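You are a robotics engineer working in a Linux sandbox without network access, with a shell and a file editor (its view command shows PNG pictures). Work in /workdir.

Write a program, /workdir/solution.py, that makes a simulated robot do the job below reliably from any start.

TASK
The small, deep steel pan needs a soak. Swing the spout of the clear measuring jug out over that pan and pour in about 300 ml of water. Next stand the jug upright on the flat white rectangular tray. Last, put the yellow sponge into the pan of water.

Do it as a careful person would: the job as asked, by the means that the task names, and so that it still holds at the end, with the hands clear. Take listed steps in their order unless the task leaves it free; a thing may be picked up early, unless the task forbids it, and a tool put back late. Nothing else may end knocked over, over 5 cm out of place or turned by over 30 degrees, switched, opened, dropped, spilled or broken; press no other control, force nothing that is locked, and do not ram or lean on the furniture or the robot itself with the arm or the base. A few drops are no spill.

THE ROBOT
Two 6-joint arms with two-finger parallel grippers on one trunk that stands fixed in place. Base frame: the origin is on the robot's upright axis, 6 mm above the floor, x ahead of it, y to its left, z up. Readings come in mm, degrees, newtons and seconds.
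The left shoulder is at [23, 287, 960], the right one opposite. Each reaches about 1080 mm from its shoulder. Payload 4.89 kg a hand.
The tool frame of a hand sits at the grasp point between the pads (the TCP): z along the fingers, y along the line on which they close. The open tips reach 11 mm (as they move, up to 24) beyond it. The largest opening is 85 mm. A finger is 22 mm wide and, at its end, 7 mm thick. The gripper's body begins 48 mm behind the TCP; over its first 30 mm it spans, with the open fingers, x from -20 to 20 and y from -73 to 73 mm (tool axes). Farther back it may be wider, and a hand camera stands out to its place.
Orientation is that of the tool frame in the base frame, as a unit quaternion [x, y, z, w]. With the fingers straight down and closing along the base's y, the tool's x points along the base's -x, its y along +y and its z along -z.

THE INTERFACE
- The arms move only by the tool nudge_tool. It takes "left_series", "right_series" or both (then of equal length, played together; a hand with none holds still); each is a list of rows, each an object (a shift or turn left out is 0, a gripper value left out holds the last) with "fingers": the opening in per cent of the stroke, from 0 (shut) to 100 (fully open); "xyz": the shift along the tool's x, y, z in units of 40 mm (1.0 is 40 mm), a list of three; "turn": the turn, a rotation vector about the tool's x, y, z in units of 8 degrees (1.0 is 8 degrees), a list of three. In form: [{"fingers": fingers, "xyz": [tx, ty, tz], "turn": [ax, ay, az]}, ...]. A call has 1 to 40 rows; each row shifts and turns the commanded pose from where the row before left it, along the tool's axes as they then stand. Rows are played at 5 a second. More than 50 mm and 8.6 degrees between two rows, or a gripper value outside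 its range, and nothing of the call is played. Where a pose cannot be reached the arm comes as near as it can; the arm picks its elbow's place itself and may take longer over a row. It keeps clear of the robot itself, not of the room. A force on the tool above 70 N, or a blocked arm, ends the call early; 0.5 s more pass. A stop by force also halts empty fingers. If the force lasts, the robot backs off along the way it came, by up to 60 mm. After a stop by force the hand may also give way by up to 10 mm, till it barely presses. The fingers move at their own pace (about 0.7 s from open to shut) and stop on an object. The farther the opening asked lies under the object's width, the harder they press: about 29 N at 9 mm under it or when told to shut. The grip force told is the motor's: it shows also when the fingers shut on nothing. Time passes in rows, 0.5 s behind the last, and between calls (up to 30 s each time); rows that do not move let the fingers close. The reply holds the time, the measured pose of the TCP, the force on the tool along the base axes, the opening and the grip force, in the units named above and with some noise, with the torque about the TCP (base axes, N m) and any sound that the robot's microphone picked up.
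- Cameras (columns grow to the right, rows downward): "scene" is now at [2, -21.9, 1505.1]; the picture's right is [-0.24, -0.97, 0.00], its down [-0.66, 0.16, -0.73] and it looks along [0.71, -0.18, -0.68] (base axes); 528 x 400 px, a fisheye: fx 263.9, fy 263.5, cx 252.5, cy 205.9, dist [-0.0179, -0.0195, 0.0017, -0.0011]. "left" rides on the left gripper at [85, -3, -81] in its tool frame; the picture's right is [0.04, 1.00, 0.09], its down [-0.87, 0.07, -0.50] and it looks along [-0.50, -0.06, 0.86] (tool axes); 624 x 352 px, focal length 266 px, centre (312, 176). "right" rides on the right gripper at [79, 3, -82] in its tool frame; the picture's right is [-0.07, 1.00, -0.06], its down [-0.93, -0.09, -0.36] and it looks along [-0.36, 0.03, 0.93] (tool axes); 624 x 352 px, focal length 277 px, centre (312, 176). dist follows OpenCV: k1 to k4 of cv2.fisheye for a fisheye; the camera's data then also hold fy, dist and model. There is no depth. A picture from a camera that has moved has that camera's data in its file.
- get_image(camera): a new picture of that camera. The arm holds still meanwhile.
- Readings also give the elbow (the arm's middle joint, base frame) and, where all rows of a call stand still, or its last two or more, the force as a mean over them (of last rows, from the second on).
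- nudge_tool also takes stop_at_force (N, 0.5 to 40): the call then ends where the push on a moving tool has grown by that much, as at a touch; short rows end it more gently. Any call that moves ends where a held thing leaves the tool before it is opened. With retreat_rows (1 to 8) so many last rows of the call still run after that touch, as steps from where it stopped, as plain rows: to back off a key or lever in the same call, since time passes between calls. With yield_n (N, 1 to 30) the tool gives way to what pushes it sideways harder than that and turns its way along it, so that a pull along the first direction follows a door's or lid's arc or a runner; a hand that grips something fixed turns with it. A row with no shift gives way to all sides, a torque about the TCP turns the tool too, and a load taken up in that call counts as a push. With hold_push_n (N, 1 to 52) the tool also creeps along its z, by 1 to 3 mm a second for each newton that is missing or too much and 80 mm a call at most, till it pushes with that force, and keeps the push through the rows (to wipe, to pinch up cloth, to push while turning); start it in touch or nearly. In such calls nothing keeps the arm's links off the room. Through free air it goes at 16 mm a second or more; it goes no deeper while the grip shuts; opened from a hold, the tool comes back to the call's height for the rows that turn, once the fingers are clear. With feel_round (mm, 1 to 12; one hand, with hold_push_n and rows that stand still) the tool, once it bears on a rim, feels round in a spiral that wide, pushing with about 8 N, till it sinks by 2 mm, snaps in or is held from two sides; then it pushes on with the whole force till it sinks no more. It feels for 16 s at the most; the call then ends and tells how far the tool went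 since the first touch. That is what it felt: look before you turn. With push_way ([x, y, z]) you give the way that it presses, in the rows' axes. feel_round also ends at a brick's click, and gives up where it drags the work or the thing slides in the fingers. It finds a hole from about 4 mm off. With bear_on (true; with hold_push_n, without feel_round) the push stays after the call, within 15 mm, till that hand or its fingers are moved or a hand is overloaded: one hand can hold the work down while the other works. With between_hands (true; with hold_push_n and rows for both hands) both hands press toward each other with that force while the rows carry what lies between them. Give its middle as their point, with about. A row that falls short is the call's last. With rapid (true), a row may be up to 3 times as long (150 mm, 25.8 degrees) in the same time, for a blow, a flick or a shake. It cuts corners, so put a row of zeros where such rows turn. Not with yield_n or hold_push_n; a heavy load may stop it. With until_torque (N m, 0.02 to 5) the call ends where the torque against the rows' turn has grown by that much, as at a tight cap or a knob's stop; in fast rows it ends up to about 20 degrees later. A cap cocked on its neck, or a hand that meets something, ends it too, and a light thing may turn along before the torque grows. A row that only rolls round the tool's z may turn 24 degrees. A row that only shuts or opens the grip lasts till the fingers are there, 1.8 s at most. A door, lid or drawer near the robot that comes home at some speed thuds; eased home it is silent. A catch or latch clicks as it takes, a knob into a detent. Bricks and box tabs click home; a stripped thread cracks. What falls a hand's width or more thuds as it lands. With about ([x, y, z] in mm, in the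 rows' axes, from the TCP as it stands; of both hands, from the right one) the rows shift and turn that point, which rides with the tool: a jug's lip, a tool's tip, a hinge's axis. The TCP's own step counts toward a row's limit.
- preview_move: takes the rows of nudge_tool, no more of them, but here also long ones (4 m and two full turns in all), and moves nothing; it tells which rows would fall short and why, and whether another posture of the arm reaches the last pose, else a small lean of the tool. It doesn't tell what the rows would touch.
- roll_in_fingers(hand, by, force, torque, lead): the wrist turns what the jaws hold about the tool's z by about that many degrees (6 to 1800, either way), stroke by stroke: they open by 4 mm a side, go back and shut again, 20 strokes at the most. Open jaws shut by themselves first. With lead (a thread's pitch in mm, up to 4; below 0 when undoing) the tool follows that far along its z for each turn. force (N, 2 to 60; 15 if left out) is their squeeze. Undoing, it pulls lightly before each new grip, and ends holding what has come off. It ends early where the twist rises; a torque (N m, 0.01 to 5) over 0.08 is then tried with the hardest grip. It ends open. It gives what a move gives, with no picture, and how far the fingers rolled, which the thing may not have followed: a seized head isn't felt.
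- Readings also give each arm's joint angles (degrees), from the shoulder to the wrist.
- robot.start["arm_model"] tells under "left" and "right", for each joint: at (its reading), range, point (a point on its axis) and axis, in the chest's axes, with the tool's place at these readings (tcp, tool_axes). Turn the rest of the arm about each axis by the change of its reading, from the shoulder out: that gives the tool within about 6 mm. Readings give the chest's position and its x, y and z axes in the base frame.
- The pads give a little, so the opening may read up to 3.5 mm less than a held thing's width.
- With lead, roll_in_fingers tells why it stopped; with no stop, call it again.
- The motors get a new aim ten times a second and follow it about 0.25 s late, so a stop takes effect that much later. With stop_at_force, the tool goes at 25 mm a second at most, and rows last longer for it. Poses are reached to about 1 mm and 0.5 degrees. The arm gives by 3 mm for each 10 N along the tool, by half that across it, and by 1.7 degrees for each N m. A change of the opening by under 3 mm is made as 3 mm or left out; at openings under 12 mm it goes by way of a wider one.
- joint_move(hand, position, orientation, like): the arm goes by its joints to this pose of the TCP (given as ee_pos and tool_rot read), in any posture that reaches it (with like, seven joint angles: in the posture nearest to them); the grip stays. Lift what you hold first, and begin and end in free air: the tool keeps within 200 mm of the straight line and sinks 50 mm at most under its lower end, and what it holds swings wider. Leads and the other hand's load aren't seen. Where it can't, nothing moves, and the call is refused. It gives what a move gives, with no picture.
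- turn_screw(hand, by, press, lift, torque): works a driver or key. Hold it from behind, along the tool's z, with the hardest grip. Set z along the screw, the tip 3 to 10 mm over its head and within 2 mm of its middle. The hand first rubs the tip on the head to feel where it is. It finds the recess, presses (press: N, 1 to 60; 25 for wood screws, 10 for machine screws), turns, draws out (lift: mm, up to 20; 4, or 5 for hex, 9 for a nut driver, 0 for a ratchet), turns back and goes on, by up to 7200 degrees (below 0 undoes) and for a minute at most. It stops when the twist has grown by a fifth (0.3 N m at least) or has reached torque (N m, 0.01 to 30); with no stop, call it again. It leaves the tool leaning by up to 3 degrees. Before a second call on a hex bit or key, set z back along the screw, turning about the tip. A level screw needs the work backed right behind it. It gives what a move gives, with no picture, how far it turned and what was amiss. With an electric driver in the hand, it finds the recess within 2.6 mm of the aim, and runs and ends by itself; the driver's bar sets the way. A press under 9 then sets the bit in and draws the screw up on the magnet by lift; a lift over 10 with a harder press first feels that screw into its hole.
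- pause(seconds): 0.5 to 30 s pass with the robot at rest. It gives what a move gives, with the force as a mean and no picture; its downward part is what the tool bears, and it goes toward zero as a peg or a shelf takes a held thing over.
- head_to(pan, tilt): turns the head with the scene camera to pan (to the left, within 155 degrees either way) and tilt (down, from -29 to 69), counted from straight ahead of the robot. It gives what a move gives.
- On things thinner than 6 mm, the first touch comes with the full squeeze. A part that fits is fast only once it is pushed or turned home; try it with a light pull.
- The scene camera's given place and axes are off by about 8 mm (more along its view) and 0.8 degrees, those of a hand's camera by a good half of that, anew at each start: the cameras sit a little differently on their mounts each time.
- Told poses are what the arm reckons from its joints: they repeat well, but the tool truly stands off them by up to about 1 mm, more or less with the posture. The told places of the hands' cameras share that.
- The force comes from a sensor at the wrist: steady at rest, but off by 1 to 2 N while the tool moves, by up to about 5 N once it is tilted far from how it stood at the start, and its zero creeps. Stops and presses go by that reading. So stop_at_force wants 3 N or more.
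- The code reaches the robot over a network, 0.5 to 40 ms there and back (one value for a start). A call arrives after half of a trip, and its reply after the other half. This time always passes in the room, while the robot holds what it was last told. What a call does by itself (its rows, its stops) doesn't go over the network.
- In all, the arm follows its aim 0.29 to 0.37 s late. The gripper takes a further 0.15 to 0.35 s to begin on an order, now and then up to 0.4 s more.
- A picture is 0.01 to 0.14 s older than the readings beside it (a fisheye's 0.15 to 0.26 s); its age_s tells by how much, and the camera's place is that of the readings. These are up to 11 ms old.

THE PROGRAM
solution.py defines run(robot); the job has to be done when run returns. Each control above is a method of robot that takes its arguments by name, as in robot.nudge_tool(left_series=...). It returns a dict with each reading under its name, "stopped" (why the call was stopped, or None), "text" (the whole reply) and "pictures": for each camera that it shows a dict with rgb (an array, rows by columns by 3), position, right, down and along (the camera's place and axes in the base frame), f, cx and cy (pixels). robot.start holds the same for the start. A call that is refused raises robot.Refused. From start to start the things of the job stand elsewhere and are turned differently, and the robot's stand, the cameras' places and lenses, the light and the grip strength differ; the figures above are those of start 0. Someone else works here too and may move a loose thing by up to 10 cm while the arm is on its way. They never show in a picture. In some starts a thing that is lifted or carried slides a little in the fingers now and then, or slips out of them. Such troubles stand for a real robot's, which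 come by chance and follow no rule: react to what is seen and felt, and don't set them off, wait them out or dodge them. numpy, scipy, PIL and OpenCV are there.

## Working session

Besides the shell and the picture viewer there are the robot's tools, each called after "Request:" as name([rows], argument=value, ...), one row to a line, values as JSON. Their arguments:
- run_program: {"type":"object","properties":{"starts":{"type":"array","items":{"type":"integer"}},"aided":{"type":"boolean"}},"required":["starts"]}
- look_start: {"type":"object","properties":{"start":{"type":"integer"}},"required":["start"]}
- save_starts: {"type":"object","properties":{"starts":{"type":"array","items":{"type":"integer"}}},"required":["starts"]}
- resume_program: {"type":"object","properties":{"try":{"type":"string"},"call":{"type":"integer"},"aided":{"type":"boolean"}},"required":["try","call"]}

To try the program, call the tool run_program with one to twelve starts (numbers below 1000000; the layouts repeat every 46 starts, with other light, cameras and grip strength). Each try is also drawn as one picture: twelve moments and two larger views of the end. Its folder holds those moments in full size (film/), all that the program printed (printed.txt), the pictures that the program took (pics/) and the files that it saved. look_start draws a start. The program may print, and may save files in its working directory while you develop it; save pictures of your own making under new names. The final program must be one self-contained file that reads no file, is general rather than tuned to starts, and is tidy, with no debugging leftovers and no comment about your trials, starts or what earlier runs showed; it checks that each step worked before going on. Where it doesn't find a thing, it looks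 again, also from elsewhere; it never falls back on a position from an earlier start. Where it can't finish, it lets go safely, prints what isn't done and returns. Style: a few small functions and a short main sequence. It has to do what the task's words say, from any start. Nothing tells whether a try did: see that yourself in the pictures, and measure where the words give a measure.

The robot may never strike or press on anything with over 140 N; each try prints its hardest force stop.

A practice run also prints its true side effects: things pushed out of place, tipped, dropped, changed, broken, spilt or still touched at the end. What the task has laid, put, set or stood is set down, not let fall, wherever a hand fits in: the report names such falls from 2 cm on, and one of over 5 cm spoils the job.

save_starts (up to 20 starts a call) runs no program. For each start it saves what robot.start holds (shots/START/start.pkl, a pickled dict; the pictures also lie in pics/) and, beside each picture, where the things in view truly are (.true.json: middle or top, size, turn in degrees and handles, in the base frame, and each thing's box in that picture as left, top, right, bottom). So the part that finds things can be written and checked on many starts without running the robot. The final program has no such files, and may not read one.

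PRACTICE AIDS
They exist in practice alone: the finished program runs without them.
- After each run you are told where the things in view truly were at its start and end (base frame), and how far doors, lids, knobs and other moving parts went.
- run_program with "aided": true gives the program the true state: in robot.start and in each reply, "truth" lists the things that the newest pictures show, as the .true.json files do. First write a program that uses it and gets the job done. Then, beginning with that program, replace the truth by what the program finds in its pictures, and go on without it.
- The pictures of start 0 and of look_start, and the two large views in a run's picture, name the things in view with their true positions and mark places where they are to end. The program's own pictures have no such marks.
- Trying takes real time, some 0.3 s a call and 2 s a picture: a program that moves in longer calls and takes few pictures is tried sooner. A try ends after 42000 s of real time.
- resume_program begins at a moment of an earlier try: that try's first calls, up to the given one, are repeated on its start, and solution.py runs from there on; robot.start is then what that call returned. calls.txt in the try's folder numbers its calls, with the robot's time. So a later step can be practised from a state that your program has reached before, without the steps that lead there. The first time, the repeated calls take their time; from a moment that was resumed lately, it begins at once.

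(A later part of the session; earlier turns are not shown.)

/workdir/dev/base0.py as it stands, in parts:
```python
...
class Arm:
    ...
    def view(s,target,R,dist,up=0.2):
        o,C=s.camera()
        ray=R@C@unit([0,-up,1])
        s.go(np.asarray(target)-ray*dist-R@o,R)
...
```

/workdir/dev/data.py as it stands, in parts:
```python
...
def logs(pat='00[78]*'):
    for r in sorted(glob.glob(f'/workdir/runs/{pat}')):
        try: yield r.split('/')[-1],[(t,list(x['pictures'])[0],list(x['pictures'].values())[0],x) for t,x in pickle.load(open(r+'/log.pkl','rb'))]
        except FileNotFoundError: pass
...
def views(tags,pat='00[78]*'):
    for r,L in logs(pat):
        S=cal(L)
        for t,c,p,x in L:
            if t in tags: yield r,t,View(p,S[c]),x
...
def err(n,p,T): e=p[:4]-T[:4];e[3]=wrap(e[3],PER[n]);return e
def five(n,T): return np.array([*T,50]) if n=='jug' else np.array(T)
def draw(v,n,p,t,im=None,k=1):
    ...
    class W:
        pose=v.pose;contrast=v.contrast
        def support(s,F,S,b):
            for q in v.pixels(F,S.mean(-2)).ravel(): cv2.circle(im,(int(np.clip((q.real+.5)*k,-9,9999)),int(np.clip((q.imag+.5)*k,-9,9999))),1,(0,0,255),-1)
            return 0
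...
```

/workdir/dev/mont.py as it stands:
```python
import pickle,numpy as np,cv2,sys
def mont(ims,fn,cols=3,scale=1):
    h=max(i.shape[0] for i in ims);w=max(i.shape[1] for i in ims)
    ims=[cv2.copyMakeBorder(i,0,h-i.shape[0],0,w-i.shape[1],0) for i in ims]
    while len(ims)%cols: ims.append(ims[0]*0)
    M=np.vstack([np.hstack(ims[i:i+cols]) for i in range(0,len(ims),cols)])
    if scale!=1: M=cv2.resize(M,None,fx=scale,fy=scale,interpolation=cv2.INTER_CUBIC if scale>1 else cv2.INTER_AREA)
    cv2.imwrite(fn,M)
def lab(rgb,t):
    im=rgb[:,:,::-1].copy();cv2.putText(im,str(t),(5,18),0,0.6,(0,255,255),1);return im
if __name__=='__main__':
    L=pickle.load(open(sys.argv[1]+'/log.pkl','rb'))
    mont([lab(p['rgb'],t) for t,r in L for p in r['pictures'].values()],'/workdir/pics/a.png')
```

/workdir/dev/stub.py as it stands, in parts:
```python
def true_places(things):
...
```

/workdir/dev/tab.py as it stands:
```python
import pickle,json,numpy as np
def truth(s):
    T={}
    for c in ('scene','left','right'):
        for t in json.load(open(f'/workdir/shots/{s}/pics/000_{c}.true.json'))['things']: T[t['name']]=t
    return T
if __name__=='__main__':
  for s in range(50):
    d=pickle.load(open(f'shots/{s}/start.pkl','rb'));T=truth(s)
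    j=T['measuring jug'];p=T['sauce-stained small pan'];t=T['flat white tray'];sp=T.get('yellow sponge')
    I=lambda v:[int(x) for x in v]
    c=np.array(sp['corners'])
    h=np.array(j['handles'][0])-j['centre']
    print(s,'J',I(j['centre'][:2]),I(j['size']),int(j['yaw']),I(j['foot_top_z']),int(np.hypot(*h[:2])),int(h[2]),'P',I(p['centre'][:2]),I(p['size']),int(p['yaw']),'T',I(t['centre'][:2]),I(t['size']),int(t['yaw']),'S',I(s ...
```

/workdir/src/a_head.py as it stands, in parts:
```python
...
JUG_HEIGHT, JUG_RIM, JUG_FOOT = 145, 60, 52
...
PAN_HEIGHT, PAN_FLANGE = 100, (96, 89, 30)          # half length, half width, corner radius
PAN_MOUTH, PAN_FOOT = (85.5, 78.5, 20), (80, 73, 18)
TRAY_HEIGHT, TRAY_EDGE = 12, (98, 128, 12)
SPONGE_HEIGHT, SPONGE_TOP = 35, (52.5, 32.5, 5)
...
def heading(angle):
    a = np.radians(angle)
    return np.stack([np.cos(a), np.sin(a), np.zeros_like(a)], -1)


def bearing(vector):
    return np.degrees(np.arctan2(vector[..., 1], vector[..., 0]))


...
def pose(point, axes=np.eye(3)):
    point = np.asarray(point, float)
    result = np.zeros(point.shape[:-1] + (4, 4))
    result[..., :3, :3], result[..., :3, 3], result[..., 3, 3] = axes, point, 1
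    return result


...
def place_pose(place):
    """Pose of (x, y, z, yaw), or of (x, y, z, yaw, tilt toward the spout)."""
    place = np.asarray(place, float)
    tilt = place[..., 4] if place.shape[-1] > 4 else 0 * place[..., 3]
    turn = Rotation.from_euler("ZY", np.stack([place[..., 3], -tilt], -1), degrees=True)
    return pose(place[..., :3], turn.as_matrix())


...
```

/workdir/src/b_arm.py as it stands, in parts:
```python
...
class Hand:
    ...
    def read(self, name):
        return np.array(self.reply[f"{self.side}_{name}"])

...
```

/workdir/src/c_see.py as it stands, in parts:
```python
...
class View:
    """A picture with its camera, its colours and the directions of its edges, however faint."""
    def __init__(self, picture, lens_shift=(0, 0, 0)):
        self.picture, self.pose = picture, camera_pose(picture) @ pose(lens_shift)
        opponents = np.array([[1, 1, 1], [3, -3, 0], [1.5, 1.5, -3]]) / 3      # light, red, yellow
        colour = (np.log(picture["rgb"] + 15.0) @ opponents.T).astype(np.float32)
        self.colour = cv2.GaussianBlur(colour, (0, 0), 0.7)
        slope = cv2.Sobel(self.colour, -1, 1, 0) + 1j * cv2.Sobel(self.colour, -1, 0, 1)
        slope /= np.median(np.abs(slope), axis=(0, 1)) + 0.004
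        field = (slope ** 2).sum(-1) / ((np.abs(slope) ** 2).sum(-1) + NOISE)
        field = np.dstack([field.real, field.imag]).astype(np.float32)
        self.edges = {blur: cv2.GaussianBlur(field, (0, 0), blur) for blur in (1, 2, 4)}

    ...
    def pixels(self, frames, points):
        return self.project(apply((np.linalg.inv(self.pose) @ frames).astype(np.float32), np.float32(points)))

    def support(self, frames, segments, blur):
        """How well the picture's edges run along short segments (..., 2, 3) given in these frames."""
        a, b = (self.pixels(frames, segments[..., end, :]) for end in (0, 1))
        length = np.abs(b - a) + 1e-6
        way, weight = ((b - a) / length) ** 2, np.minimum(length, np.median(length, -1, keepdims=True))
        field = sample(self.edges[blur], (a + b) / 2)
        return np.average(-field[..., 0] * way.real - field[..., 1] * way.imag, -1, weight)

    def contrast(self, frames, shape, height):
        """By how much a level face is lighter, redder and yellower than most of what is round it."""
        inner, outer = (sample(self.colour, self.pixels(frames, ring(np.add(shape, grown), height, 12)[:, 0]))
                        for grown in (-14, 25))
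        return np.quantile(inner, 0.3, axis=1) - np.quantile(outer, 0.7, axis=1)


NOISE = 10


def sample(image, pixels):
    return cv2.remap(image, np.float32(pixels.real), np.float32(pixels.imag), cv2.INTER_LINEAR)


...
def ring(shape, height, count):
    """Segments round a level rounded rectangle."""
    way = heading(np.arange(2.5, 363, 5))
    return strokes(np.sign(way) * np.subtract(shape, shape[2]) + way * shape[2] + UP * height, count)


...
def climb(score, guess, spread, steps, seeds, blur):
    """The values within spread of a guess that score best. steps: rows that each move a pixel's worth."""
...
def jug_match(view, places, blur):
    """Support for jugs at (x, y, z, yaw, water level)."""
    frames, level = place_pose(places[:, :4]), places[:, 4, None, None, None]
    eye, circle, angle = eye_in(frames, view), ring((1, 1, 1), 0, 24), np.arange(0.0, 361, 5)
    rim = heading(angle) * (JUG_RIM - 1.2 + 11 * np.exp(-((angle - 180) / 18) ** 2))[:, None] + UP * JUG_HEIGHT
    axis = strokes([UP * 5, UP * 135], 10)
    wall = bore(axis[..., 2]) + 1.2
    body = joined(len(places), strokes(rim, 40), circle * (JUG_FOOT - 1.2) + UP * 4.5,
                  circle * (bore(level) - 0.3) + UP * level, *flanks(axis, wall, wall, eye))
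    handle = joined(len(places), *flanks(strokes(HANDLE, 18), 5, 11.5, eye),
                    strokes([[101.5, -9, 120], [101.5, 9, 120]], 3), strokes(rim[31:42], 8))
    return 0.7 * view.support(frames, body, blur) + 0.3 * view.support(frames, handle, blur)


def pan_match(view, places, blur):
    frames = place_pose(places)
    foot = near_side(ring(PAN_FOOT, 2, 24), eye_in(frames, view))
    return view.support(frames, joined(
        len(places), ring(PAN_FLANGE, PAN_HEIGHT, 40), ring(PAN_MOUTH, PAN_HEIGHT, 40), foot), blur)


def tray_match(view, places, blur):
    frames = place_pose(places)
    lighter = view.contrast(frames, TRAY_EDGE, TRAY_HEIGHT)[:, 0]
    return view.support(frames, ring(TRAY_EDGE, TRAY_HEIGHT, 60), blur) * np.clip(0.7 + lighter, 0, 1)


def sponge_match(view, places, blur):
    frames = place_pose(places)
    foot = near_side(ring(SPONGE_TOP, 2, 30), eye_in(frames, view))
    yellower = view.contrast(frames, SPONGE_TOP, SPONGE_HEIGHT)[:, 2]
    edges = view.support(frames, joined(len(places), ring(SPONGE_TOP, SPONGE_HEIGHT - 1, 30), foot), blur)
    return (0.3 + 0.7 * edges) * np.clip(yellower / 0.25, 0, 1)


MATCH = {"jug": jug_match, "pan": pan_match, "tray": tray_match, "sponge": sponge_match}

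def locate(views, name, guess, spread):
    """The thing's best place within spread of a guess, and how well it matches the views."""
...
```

View /workdir/pics/a.png

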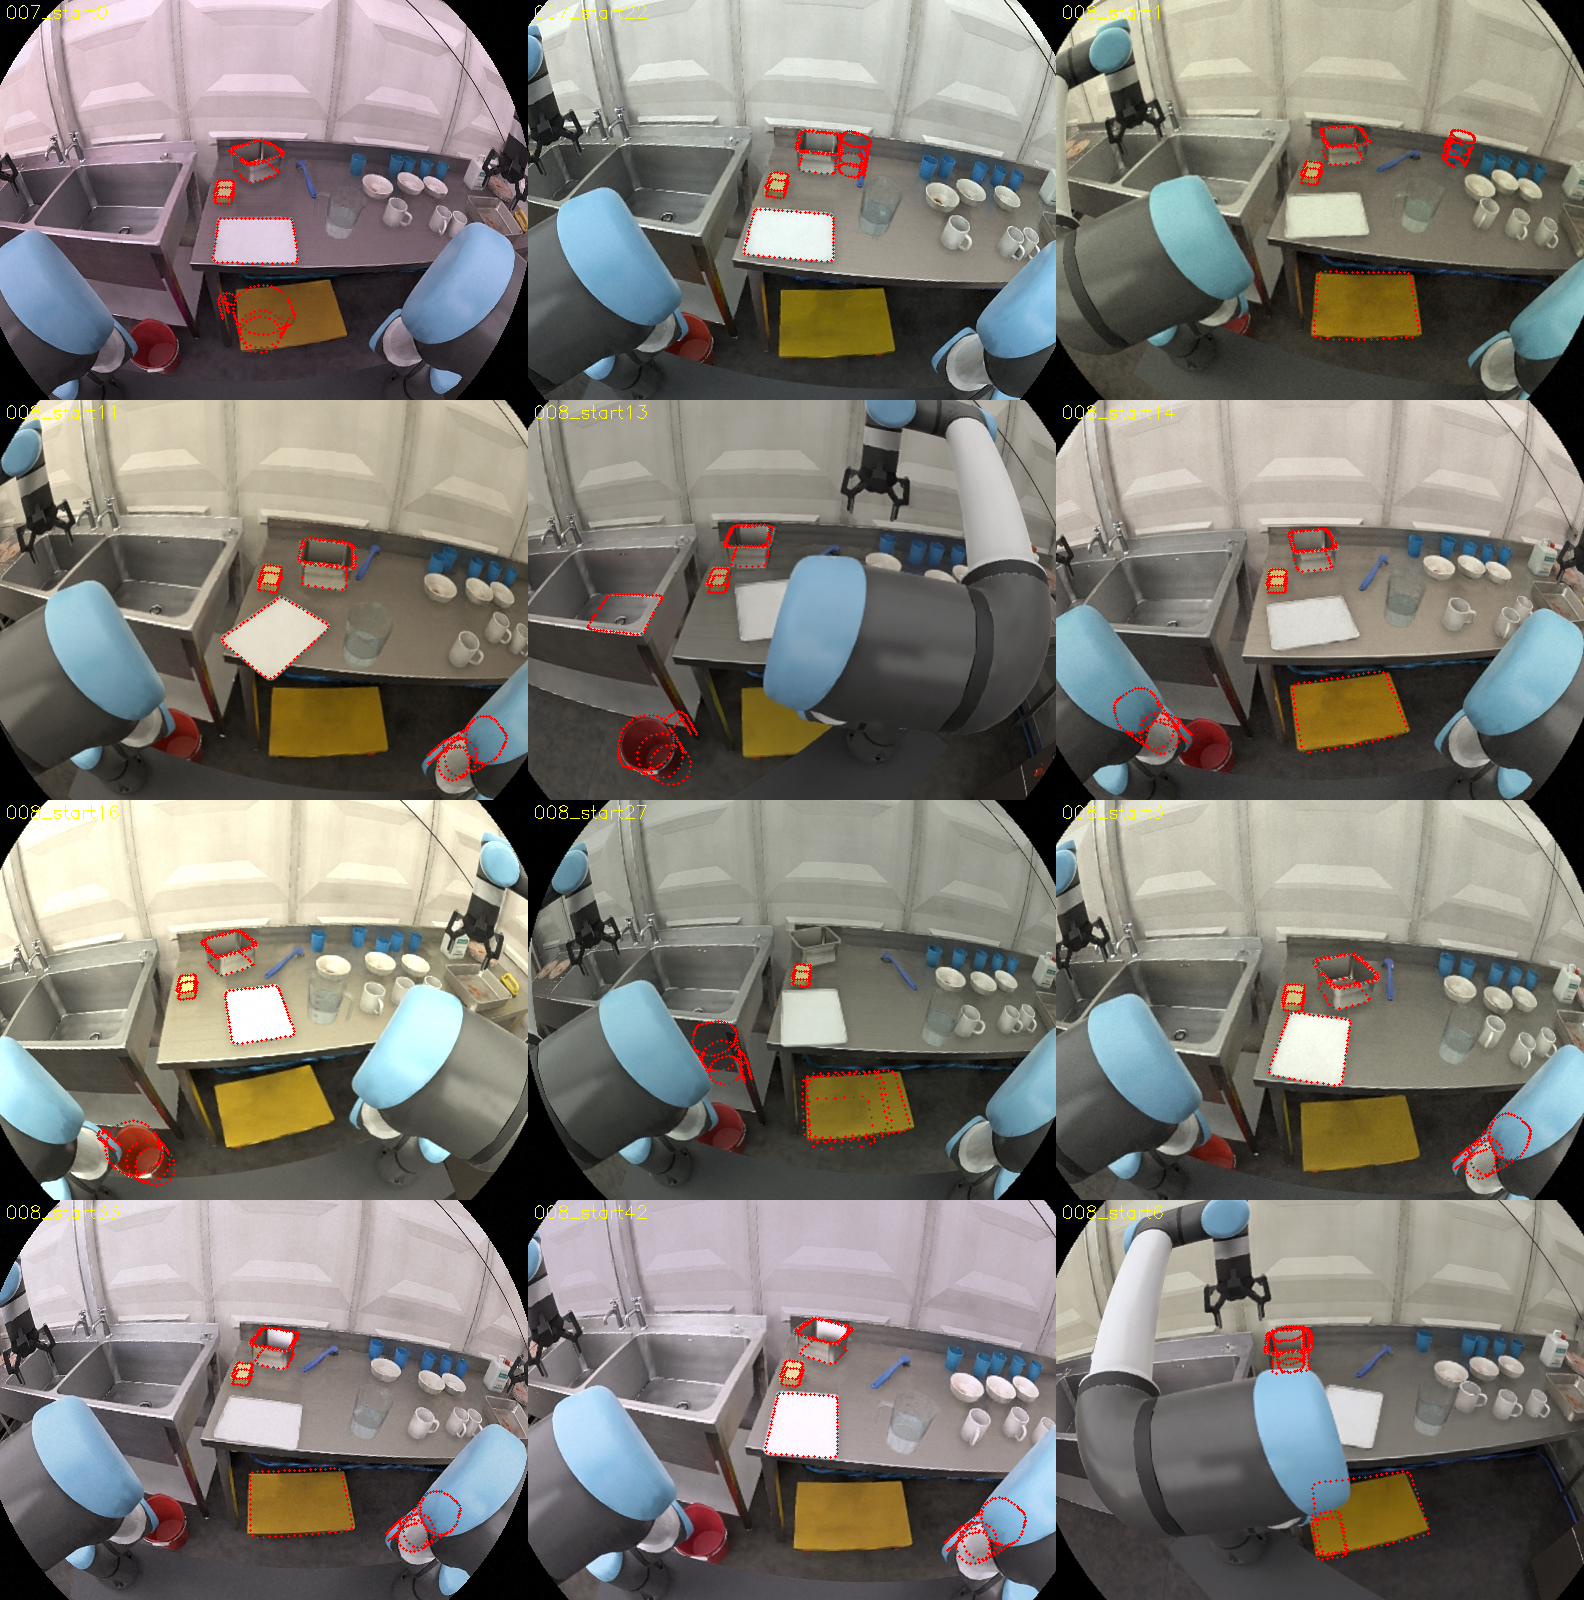

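```bash
cd /workdir/dev; cat >> data.py <<'E'
from tab import truth
def scenes():
    for r,L in logs():
        if r not in('008_start6','008_start13'): yield r,L[0][2],L[0][3]['T']
    for s in range(50): yield s,pickle.load(open(f'/workdir/shots/{s}/start.pkl','rb'))['pictures']['scene'],true_places(truth(s).values())
E
cat > t11.py <<'E'
from data import *
np.set_printoptions(precision=2)
SH={'jug':((52,52,52),50),'pan':(PAN_MOUTH,70),'tray':(TRAY_EDGE,12),'sponge':(SPONGE_TOP,30)}
E={}
def st(key,v,n,q):
    F=place_pose(q[None,:4]);i,o=(sample(v.colour,v.pixels(F,ring(np.add(SH[n][0],g),SH[n][1],12)[:,0]))[0] for g in(-16,30))
    g=np.median(v.colour,(0,1))
    E.setdefault((n,key),[]).append([*(np.median(i,0)-np.median(o,0)),*(np.median(i,0)-g),*np.median(np.abs(o-np.median(o,0)),0),*np.std(i,0)])
for r,p,T in scenes():
    v=View(p)
    for n in MATCH:
        q,s=locate([v],n,five(n,T[n]),[50,40,0,10,20]);st('scene',v,n,q)
for r,t,v,x in views(('jugtop','pan','tray','sponge','jugtop2')):
    n=t.replace('top','').strip('23');st(t,v,n,x['T'][n])
for k in sorted(E): print(k);print(np.percentile(E[k],[0,10,50,90,100],axis=0))
E
python3 t11.py
```

```text
('jug', 'jugtop')
[[-0.23 -0.07 -0.07  0.05 -0.09 -0.09  0.08  0.    0.    0.04  0.    0.  ]
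 [-0.15 -0.06 -0.05  0.11 -0.07 -0.07  0.1   0.    0.01  0.05  0.    0.  ]
 [ 0.04 -0.05 -0.04  0.3  -0.06 -0.06  0.12  0.01  0.01  0.07  0.    0.  ]
 [ 0.14 -0.03 -0.03  0.51 -0.05 -0.05  0.17  0.01  0.02  0.12  0.01  0.01]
 [ 0.2  -0.02 -0.03  0.55 -0.05 -0.04  0.2   0.01  0.03  0.14  0.01  0.02]]
('jug', 'jugtop2')
[[-0.23 -0.05 -0.04  0.13 -0.09 -0.1   0.01  0.    0.    0.02  0.    0.  ]
 [-0.17 -0.04 -0.04  0.3  -0.09 -0.08  0.03  0.    0.    0.02  0.    0.  ]
 [-0.1  -0.04 -0.03  0.39 -0.07 -0.06  0.06  0.    0.    0.03  0.01  0.  ]
 [-0.03 -0.03 -0.01  0.56 -0.05 -0.04  0.08  0.01  0.01  0.05  0.01  0.01]
 [-0.01 -0.02 -0.01  0.75 -0.05 -0.04  0.08  0.01  0.01  0.07  0.02  0.01]]
('jug', 'scene')
[[-0.21 -0.1  -0.11 -0.22 -0.08 -0.06  0.01  0.    0.    0.02  0.    0.  ]
 [-0.11 -0.09 -0.09 -0.08 -0.06 -0.04  0.02  0.01  0.    0.02  0.01  0.01]
 [ 0.01 -0.06 -0.06  0.08 -0.05 -0.02  0.03  0.01  0.01  0.03  0.01  0.01]
 [ 0.08 -0.05 -0.04  0.42 -0.04 -0.01  0.04  0.02  0.02  0.04  0.02  0.01]
 [ 0.15 -0.04 -0.03  0.53 -0.04 -0.    0.05  0.03  0.03  0.06  0.02  0.02]]
('pan', 'pan')
[[-0.77 -0.02 -0.01 -0.71  0.01  0.03  0.03  0.    0.    0.15  0.02  0.03]
 [-0.71  0.02  0.   -0.64  0.03  0.04  0.09  0.01  0.01  0.21  0.04  0.03]
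 [-0.52  0.05  0.04 -0.56  0.07  0.06  0.14  0.01  0.01  0.28  0.08  0.06]
 [-0.3   0.1   0.09 -0.38  0.11  0.11  0.23  0.01  0.02  0.39  0.1   0.07]
 [-0.12  0.11  0.11 -0.29  0.11  0.12  0.39  0.02  0.05  0.42  0.1   0.07]]
('pan', 'scene')
[[-0.23 -0.02 -0.02 -0.4   0.    0.02  0.03  0.    0.    0.14  0.01  0.01]
 [-0.11 -0.01 -0.01 -0.28  0.01  0.03  0.06  0.    0.01  0.17  0.01  0.01]
 [-0.02  0.    0.   -0.05  0.02  0.04  0.1   0.01  0.01  0.24  0.01  0.02]
 [ 0.08  0.01  0.02  0.26  0.04  0.06  0.15  0.02  0.02  0.34  0.03  0.06]
 [ 0.14  0.03  0.04  0.44  0.05  0.09  0.23  0.02  0.04  0.39  0.04  0.09]]
('sponge', 'scene')
[[ 0.11 -0.06  0.18  0.09 -0.02  0.27  0.01  0.    0.    0.01  0.    0.01]
 [ 0.32 -0.02  0.22  0.18  0.02  0.29  0.02  0.    0.    0.02  0.    0.01]
 [ 0.43  0.01  0.27  0.35  0.04  0.32  0.04  0.01  0.01  0.02  0.    0.02]
 [ 0.5   0.04  0.33  0.67  0.07  0.37  0.1   0.01  0.02  0.04  0.01  0.02]
 [ 0.57  0.05  0.34  0.79  0.09  0.44  0.13  0.01  0.05  0.21  0.12  0.24]]
('sponge', 'sponge')
[[-0.08  0.    0.24  0.11  0.01  0.26  0.06  0.    0.01  0.02  0.    0.03]
 [-0.02  0.    0.26  0.12  0.02  0.27  0.06  0.    0.01  0.03  0.    0.03]
 [ 0.11  0.04  0.3   0.25  0.04  0.31  0.11  0.01  0.02  0.03  0.01  0.04]
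 [ 0.2   0.06  0.39  0.36  0.06  0.39  0.21  0.01  0.02  0.05  0.01  0.05]
 [ 0.29  0.07  0.42  0.46  0.07  0.43  0.27  0.02  0.03  0.05  0.01  0.05]]
('tray', 'scene')
[[ 0.3  -0.14 -0.21  0.31 -0.1  -0.13  0.03  0.    0.    0.    0.    0.  ]
 [ 0.37 -0.09 -0.13  0.44 -0.04 -0.09  0.04  0.    0.01  0.01  0.    0.  ]
 [ 0.57 -0.04 -0.07  0.59 -0.02 -0.03  0.11  0.01  0.01  0.02  0.    0.01]
 [ 0.72 -0.03 -0.04  0.92 -0.01 -0.02  0.19  0.01  0.02  0.03  0.01  0.01]
 [ 0.81 -0.01 -0.04  1.05  0.    0.    0.38  0.03  0.04  0.05  0.01  0.02]]
('tray', 'tray')
[[ 0.15 -0.05 -0.07  0.4  -0.05 -0.08  0.13  0.01  0.01  0.02  0.    0.  ]
 [ 0.22 -0.04 -0.06  0.45 -0.04 -0.05  0.15  0.01  0.02  0.03  0.    0.  ]
 [ 0.35 -0.02 -0.03  0.54 -0.02 -0.03  0.21  0.01  0.02  0.03  0.    0.01]
 [ 0.56 -0.   -0.01  0.71 -0.01 -0.02  0.4   0.02  0.04  0.04  0.01  0.01]
 [ 0.82  0.   -0.01  0.9  -0.   -0.02  0.42  0.03  0.05  0.07  0.01  0.02]]
```

```bash
cd /workdir; python3 - <<'E'
s=open('src/c_see.py').read()
a=s.index('    def contrast');b=s.index('NOISE = 10')
s=s[:a]+'''    def share(self, frames, shape, height, tint):
        """The share of a level ring's points that show a tint."""
        colours = sample(self.colour, self.pixels(frames, ring(shape, height, 12)[:, 0]))
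        return np.clip(3 - 2 * (np.abs(colours - tint[0]) / tint[1]).max(-1), 0, 1).mean(-1)

    def stands_out(self, frames, shape, height, tint):
        """Near 1 where a level face shows a tint and its surroundings don't."""
        return (self.share(frames, np.subtract(shape, 14), height, tint)
                * (1 - self.share(frames, np.add(shape, 40), height, tint) ** 2))


'''+s[b:]
s=s.replace("self.colour = cv2.GaussianBlur(colour, (0, 0), 0.7)","self.colour = cv2.GaussianBlur(colour - np.median(colour, axis=(0, 1)), (0, 0), 0.7)")
s=s.replace('''    return 0.7 * view.support(frames, body, blur) + 0.3 * view.support(frames, handle, blur)
''','''    edges = 0.7 * view.support(frames, body, blur) + 0.3 * view.support(frames, handle, blur)
    if eye[..., 2].mean() < 2 * JUG_HEIGHT:         # from the side, the water takes any colour behind it
        return edges
    return edges * view.stands_out(frames, [JUG_FOOT] * 3, level.mean(), WATER)
''')
s=s.replace('''ring(PAN_MOUTH, PAN_HEIGHT, 40), foot), blur)''','''ring(PAN_MOUTH, PAN_HEIGHT, 40), foot), blur) * view.share(frames, PAN_FOOT, PAN_HEIGHT, STEEL)''')
s=s.replace('''    lighter = view.contrast(frames, TRAY_EDGE, TRAY_HEIGHT)[:, 0]
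''','').replace("np.clip(0.7 + lighter, 0, 1)","view.share(frames, np.subtract(TRAY_EDGE, 14), 0, WHITE)")
s=s.replace('''    yellower = view.contrast(frames, SPONGE_TOP, SPONGE_HEIGHT)[:, 2]
''','').replace("np.clip(yellower / 0.25, 0, 1)","view.stands_out(frames, SPONGE_TOP, SPONGE_HEIGHT, YELLOW)")
s=s.replace('''NOISE = 10
''','''NOISE = 10
WATER = np.array([[0.2, -0.065, -0.045], [0.6, 0.035, 0.055]])    # tints: light, red, yellow, and their play
STEEL = np.array([[-0.2, 0.04, 0.05], [1.2, 0.12, 0.12]])
WHITE = np.array([[0.8, -0.03, -0.05], [0.55, 0.08, 0.1]])
YELLOW = np.array([[0.4, 0.04, 0.35], [0.55, 0.1, 0.15]])
''')
open('src/c_see.py','w').write(s)
E
cd dev; sed -i 's/pose=v.pose;contrast=v.contrast/pose=v.pose;share=v.share;stands_out=v.stands_out/' data.py
cat > t10.py <<'E'
from data import *
ims=[];E={}
for r,p,T in scenes():
    v=View(p);o=[];t0=time.time();bad=False;im=None
    for n in MATCH:
        g=five(n,[*(heading(bearing(v.pose[:3,2]))*750)[:2],880,0])+([0,0,0,0,10] if n=='jug' else 0)
        q,s=locate([v],n,g,[550,550,0,180,20])
        e=err(n,q,T[n]);ok=np.hypot(*e[:2])<70;bad|=not ok;im=draw(v,n,q,r,im)
        M=MATCH[n];MATCH[n]=lambda v,P,b:M(v,P,b)*(np.linalg.norm(P[:,:2]-T[n][:2],axis=1)>170)
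        q2,s2=locate([v],n,g,[550,550,0,180,20]);MATCH[n]=M
        if ok: E.setdefault(n,[]).append([s*100,s2*100,(s-s2)*100])
        else: print(r,n,e,s,locate([v],n,five(n,T[n]),[50,40,0,10,20])[1])
    if bad: ims.append(im)
for n in E: print(n,np.percentile(E[n],[0,5,50,95,100],axis=0).T)
if ims: mont(ims[:12],'../pics/a.png')
E
time python3 t10.py
```

```text
008_start27 pan [-412.9  -66.    -8.   -18.3] 0.5053529143333435 0.5022972226142883
6 pan [-202.4 -431.1    0.   -23.6] 0.47876593470573425 0.1734585600033552
6 sponge [-46.6 -54.8   0.   -5.3] 0.45382247369088413 0.3659626245498657
18 jug [584.8 204.6   8.   90.1] 0.3336283266544342 0.2613591511681549
27 pan [-415.7  -70.8   -8.   -18.5] 0.47259974479675293 0.46775975823402405
40 pan [-298.1 -347.7    1.    79.2] 0.532849133014679 0.4486439824104309
jug [[18.  21.5 30.8 39.7 40.7]
 [ 5.7  6.8 12.9 20.6 26.9]
 [ 2.7  4.8 16.3 29.1 32.8]]
pan [[48.9 50.6 59.4 67.  68.3]
 [35.2 37.5 44.9 52.5 55. ]
 [ 0.2  5.6 12.7 23.4 28.3]]
tray [[61.3 64.9 77.9 85.7 87.5]
 [10.7 15.2 33.8 46.7 50. ]
 [18.4 22.  43.2 61.3 71.2]]
sponge [[73.8 76.1 82.4 85.7 87.3]
 [ 1.4  3.3  9.3 20.5 57.5]
 [16.3 56.8 73.3 79.9 82.4]]
real	8m45.108s
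user	8m54.435s
sys	0m5.081s
```

View /workdir/pics/a.png

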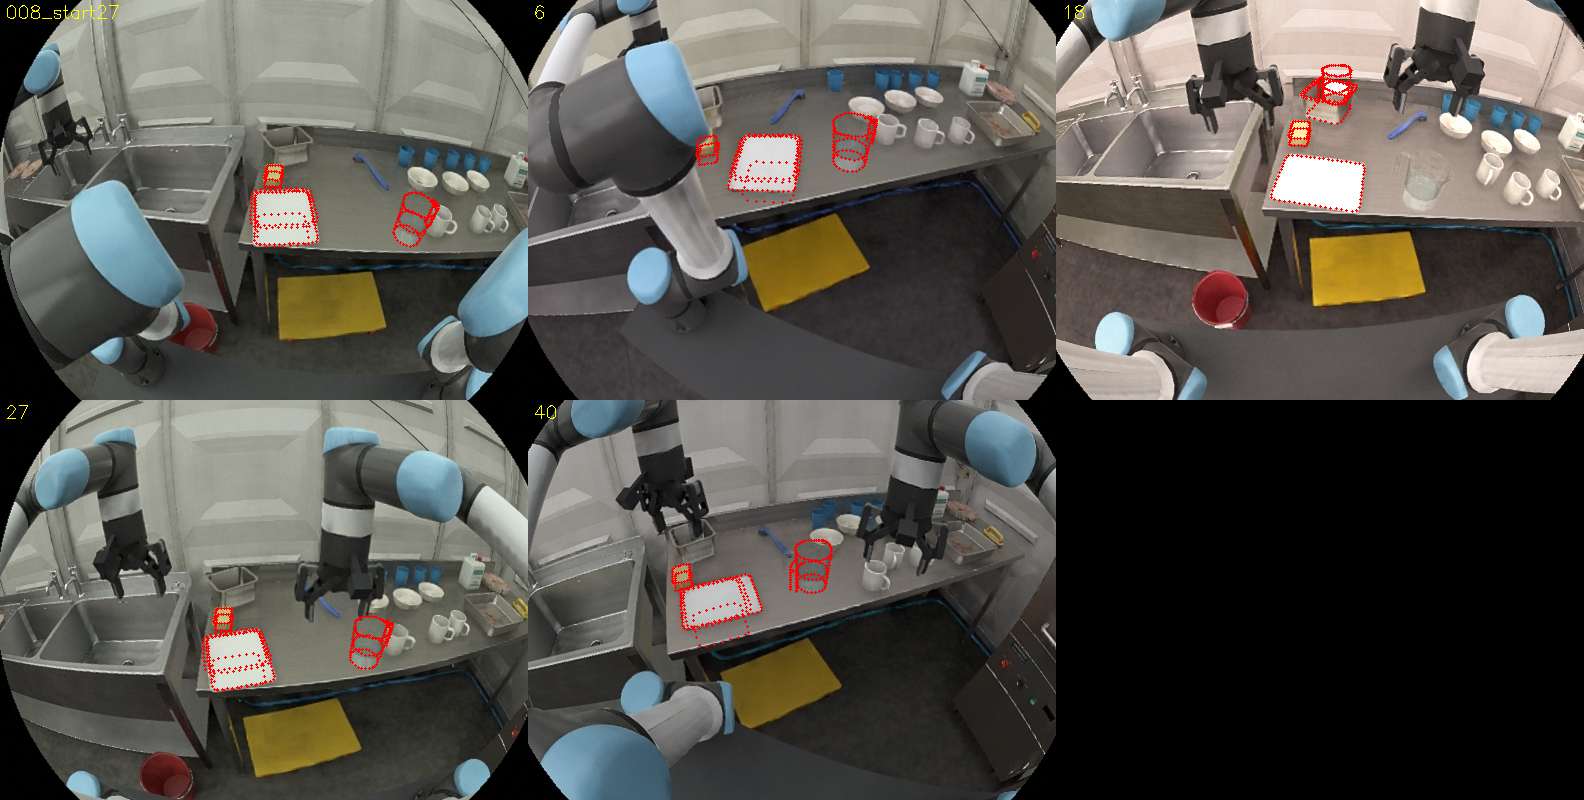

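```bash
cd /workdir; python3 - <<'E'
s=open('src/c_see.py').read()
a=s.index('MATCH = {')
s=s[:a]+'''def mug_match(view, places, blur):
    return view.support(place_pose(places), ring([MUG_RADIUS] * 3, MUG_HEIGHT, 24), blur)


MATCH = {"tray": tray_match, "sponge": sponge_match, "pan": pan_match, "jug": jug_match, "mug": mug_match}


def locate(views, name, guess, spread, taken=()):
    """The thing's best place within spread of a guess, away from places taken, and how well it matches."""
    def score(places, blur):
        free = np.prod([np.linalg.norm(places[:, :2] - place[:2], axis=1) > 75 for place in taken], 0)
        return free * np.mean([MATCH[name](view, places, blur) for view in views], 0)

    ray = guess[:3] - views[0].pose[:3, 3]
    pixel = np.linalg.norm(ray) / views[0].picture["f"]
    steps = np.eye(len(guess)) * pixel
    steps[2, :3] = ray / np.linalg.norm(ray) * 2 * pixel * (spread[2] > 0)
    seeds = int(np.clip(3 * (spread[0] / pixel) ** 2, 3000, 60000))
    return climb(score, guess, np.array(spread[:len(guess)]), steps, seeds, 4 if pixel < 2 else 2)


'''
s=s.replace("STEEL = np.array([[-0.2, 0.04, 0.05], [1.2, 0.12, 0.12]])","STEEL = np.array([[-0.4, 0.1, 0.15], [1.3, 0.2, 0.25]])")
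open('src/c_see.py','w').write(s)
E
cd dev; cat > t12.py <<'E'
from data import *
V=list(views(('sponge','shover','spre')))
for dims in ((52.5,32.5,5),(53.5,33.5,5),(54.5,34,5),(55,35,6)):
    SPONGE_TOP=dims;import data;data.SPONGE_TOP=dims;E={}
    for r,t,v,x in V:
        T=x['T']['sponge'].copy();T[2]=x['T']['pan'][2];p,s=locate([v],'sponge',T,[20,20,15,10]);E.setdefault(t,[]).append([*err('sponge',p,T),s*100])
    for t,e in E.items(): print(dims,t,np.mean(e,0),np.std(e,0),np.min(e,0)[4].round())
ims=[]
for r,t,v,x in views(('shover','spre','sup','sover','sdown','pan3'),'008_start1[134]'): ims.append(lab(v.picture['rgb'],r+t))
mont(ims,'../pics/a.png',3,.9)
ims=[]
for r,t,v,x in views(('scene3','scene4','sover')):
    n='tray' if t=='scene4' else 'pan';T=x['T'][n]
    p,s=locate([v],n,T,[45,30,0,5] if t!='sover' else [8,8,0,5]);q,s2=locate([v],n,T,[150,150,0,45]);print(r,t,err(n,p,T),round(s,2),err(n,q,T),round(s2,2))
    if t!='sover': ims.append(draw(v,n,p,r)[60:300,110:420])
mont(ims,'../pics/b.png',6)
E
time python3 t12.py
```

```text
(52.5, 32.5, 5) sponge [-4.2  1.1 13.9  0.  90.9] [1.3 3.1 1.2 0.8 2.4] 85.0
(52.5, 32.5, 5) spre [ 1.5  1.2  2.2  0.2 74.9] [ 3.2  1.4  5.4  0.8 19.2] 37.0
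(52.5, 32.5, 5) shover [ 1.5  0.8 11.1  0.4 91. ] [4.2 1.4 1.8 0.6 1.9] 87.0
(53.5, 33.5, 5) sponge [-2.4  1.1  7.7  0.  91.4] [1.  2.3 1.5 0.8 2.4] 85.0
(53.5, 33.5, 5) spre [ 1.6  0.6  0.1  0.4 75.3] [ 3.2  0.7  2.3  0.6 19.5] 38.0
(53.5, 33.5, 5) shover [ 0.5  0.4  4.9  0.4 91.7] [2.3 0.8 1.5 0.7 2.1] 87.0
(54.5, 34, 5) sponge [-0.9  1.1  2.7  0.  91.4] [1.  1.9 1.6 0.8 2.4] 85.0
(54.5, 34, 5) spre [ 0.6  0.5 -2.   0.4 75.3] [ 3.3  0.7  2.6  0.6 19.5] 38.0
(54.5, 34, 5) shover [-0.5  0.4  1.   0.5 91.6] [1.5 0.9 1.8 0.7 2.1] 87.0
(55, 35, 6) sponge [ 0.4  0.9 -1.7 -0.  91.6] [1.3 1.8 1.3 0.7 2.5] 85.0
(55, 35, 6) spre [-0.3  0.2 -5.4  0.2 74.9] [ 1.8  0.8  3.   0.8 18.9] 39.0
(55, 35, 6) shover [-0.9  0.1 -3.5  0.4 91.6] [1.2 0.9 1.6 0.8 2.3] 87.0
007_start0 scene3 [ 6.7 -4.6  0.  -5. ] 0.32 [ 9.4 -4.3  0.  -5.8] 0.33
007_start0 scene4 [11.6 -7.   0.   4.9] 0.14 [ 5.4 -4.9  0.   8.8] 0.14
007_start0 sover [-0.3  0.4  0.   0.3] 0.38 [-0.3  0.4  0.   0.4] 0.38
007_start20 scene3 [-20.5  30.    0.   -2.8] 0.36 [-19.1  31.1   0.   -3.4] 0.37
007_start20 scene4 [-40.8 -25.7   0.   -5. ] 0.15 [-35.2 -23.    0.   -8.8] 0.15
007_start20 sover [ 0.6 -0.7  0.  -0.1] 0.43 [ 0.6 -0.7  0.  -0.2] 0.43
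007_start22 scene3 [ 38.5 -17.9   0.   -4.6] 0.37 [ 38.9 -17.6   0.   -4.7] 0.37
007_start22 scene4 [ 17.9 -12.8   0.   -1.9] 0.21 [ 17.7 -12.9   0.   -1.8] 0.21
007_start22 sover [ 1.1  0.4  0.  -0. ] 0.42 [ 1.1  0.3  0.  -0.1] 0.42
008_start1 scene3 [25.3 -0.1  0.   1. ] 0.51 [25.5  0.   0.   0.8] 0.51
008_start1 scene4 [10.7 -6.1  0.   0.5] 0.72 [10.7 -5.9  0.   0.5] 0.72
008_start1 sover [-0.  -0.2  0.  -0.2] 0.4 [-0.1 -0.2  0.  -0.1] 0.4
008_start11 scene3 [ 0.8  4.8  0.  -0.7] 0.69 [ 0.9  4.7  0.  -0.9] 0.69
008_start11 scene4 [-8.4  3.8  0.  -0.3] 0.38 [-8.4  3.8  0.  -0.3] 0.38
008_start11 sover [-0.3 -0.1  0.  -1.5] 0.52 [-0.3 -0.1  0.  -1.4] 0.52
008_start13 scene3 [ 36.8 -11.8   0.    2.6] 0.07 [-15.6 144.8   0.   20.7] 0.32
008_start13 scene4 [ 4.7 -2.1  0.  -1. ] 0.7 [ 4.7 -2.2  0.  -1.1] 0.7
008_start13 sover [ 0.2  0.4  0.  -0.3] 0.43 [ 0.2  0.4  0.  -0.3] 0.43
008_start14 scene3 [17.4  6.7  0.  -4. ] 0.33 [17.4  6.6  0.  -3.9] 0.33
008_start14 scene4 [ 6.4 14.7  0.   0.7] 0.16 [-44.1  78.3   0.  -12.1] 0.23
008_start14 sover [-0.6  0.2  0.  -0.3] 0.4 [-0.8  0.1  0.  -0.2] 0.4
008_start16 scene3 [-1.3  2.8  0.  -0.7] 0.29 [ -89.4 -141.1    0.    28.5] 0.28
008_start16 scene4 [3.2 1.8 0.  0.3] 0.19 [3.2 1.7 0.  0.3] 0.19
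008_start16 sover [-0.3  0.2  0.   0.5] 0.34 [-0.3  0.2  0.   0.5] 0.34
008_start21 scene3 [-4.9  1.9  0.   1.8] 0.28 [-4.6 68.4  0.  41.5] 0.38
008_start21 scene4 [ 5.6 -7.6  0.  -4.1] 0.2 [ 5.6 -7.4  0.  -4.4] 0.2
008_start21 sover [-0.8  0.   0.   0.1] 0.44 [-0.8 -0.   0.   0.1] 0.44
008_start27 scene3 [45.  -8.8  0.  -1.5] 0.48 [50.2 -8.4  0.  -0.5] 0.5
008_start27 scene4 [ 18.8 -15.    0.    0.2] 0.69 [ 18.8 -15.2   0.    0.2] 0.69
008_start27 sover [-0.6 -0.2  0.  -0. ] 0.37 [-0.6 -0.3  0.  -0. ] 0.37
008_start3 scene3 [17.4  2.1  0.  -1.2] 0.6 [17.1  2.4  0.  -0.9] 0.6
008_start3 scene4 [ 7.2 -3.8  0.  -2.3] 0.43 [ 7.2 -3.7  0.  -2.4] 0.43
008_start3 sover [-0.1 -0.2  0.  -0. ] 0.53 [-0.1 -0.2  0.   0. ] 0.53
008_start33 scene3 [1.4 6.  0.  1. ] 0.62 [1.1 6.  0.  0.9] 0.62
008_start33 scene4 [-10.1  -4.6   0.    1.4] 0.55 [-10.   -4.7   0.    1.3] 0.55
008_start33 sover [ 0.  -0.2  0.   1.1] 0.42 [ 0.1 -0.3  0.   1.1] 0.42
008_start42 scene3 [-17.2   8.4   0.    2.6] 0.37 [-17.2   7.4   0.    3.4] 0.37
008_start42 scene4 [-3.7 -3.3  0.  -0.2] 0.29 [-3.5 -3.1  0.  -0.2] 0.29
008_start42 sover [ 0.2 -0.8  0.  -0.6] 0.35 [ 0.2 -0.6  0.  -0.6] 0.35
008_start6 scene3 [-43.1  30.    0.    5. ] 0.1 [-62.9  -2.    0.    8.7] 0.2
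008_start6 scene4 [-18.1 -11.9   0.    0.2] 0.74 [-17.9 -12.    0.   -0. ] 0.74
008_start6 sover [-0.7  1.2  0.  -0. ] 0.45 [-0.7  1.2  0.  -0. ] 0.45
008_start9 scene3 [37.8 10.3  0.   3.1] 0.35 [37.7 10.1  0.   3.2] 0.35
008_start9 scene4 [13.6  4.2  0.   0.8] 0.22 [13.6  4.3  0.   0.9] 0.22
real	1m57.677s
user	1m59.530s
sys	0m2.465s
```

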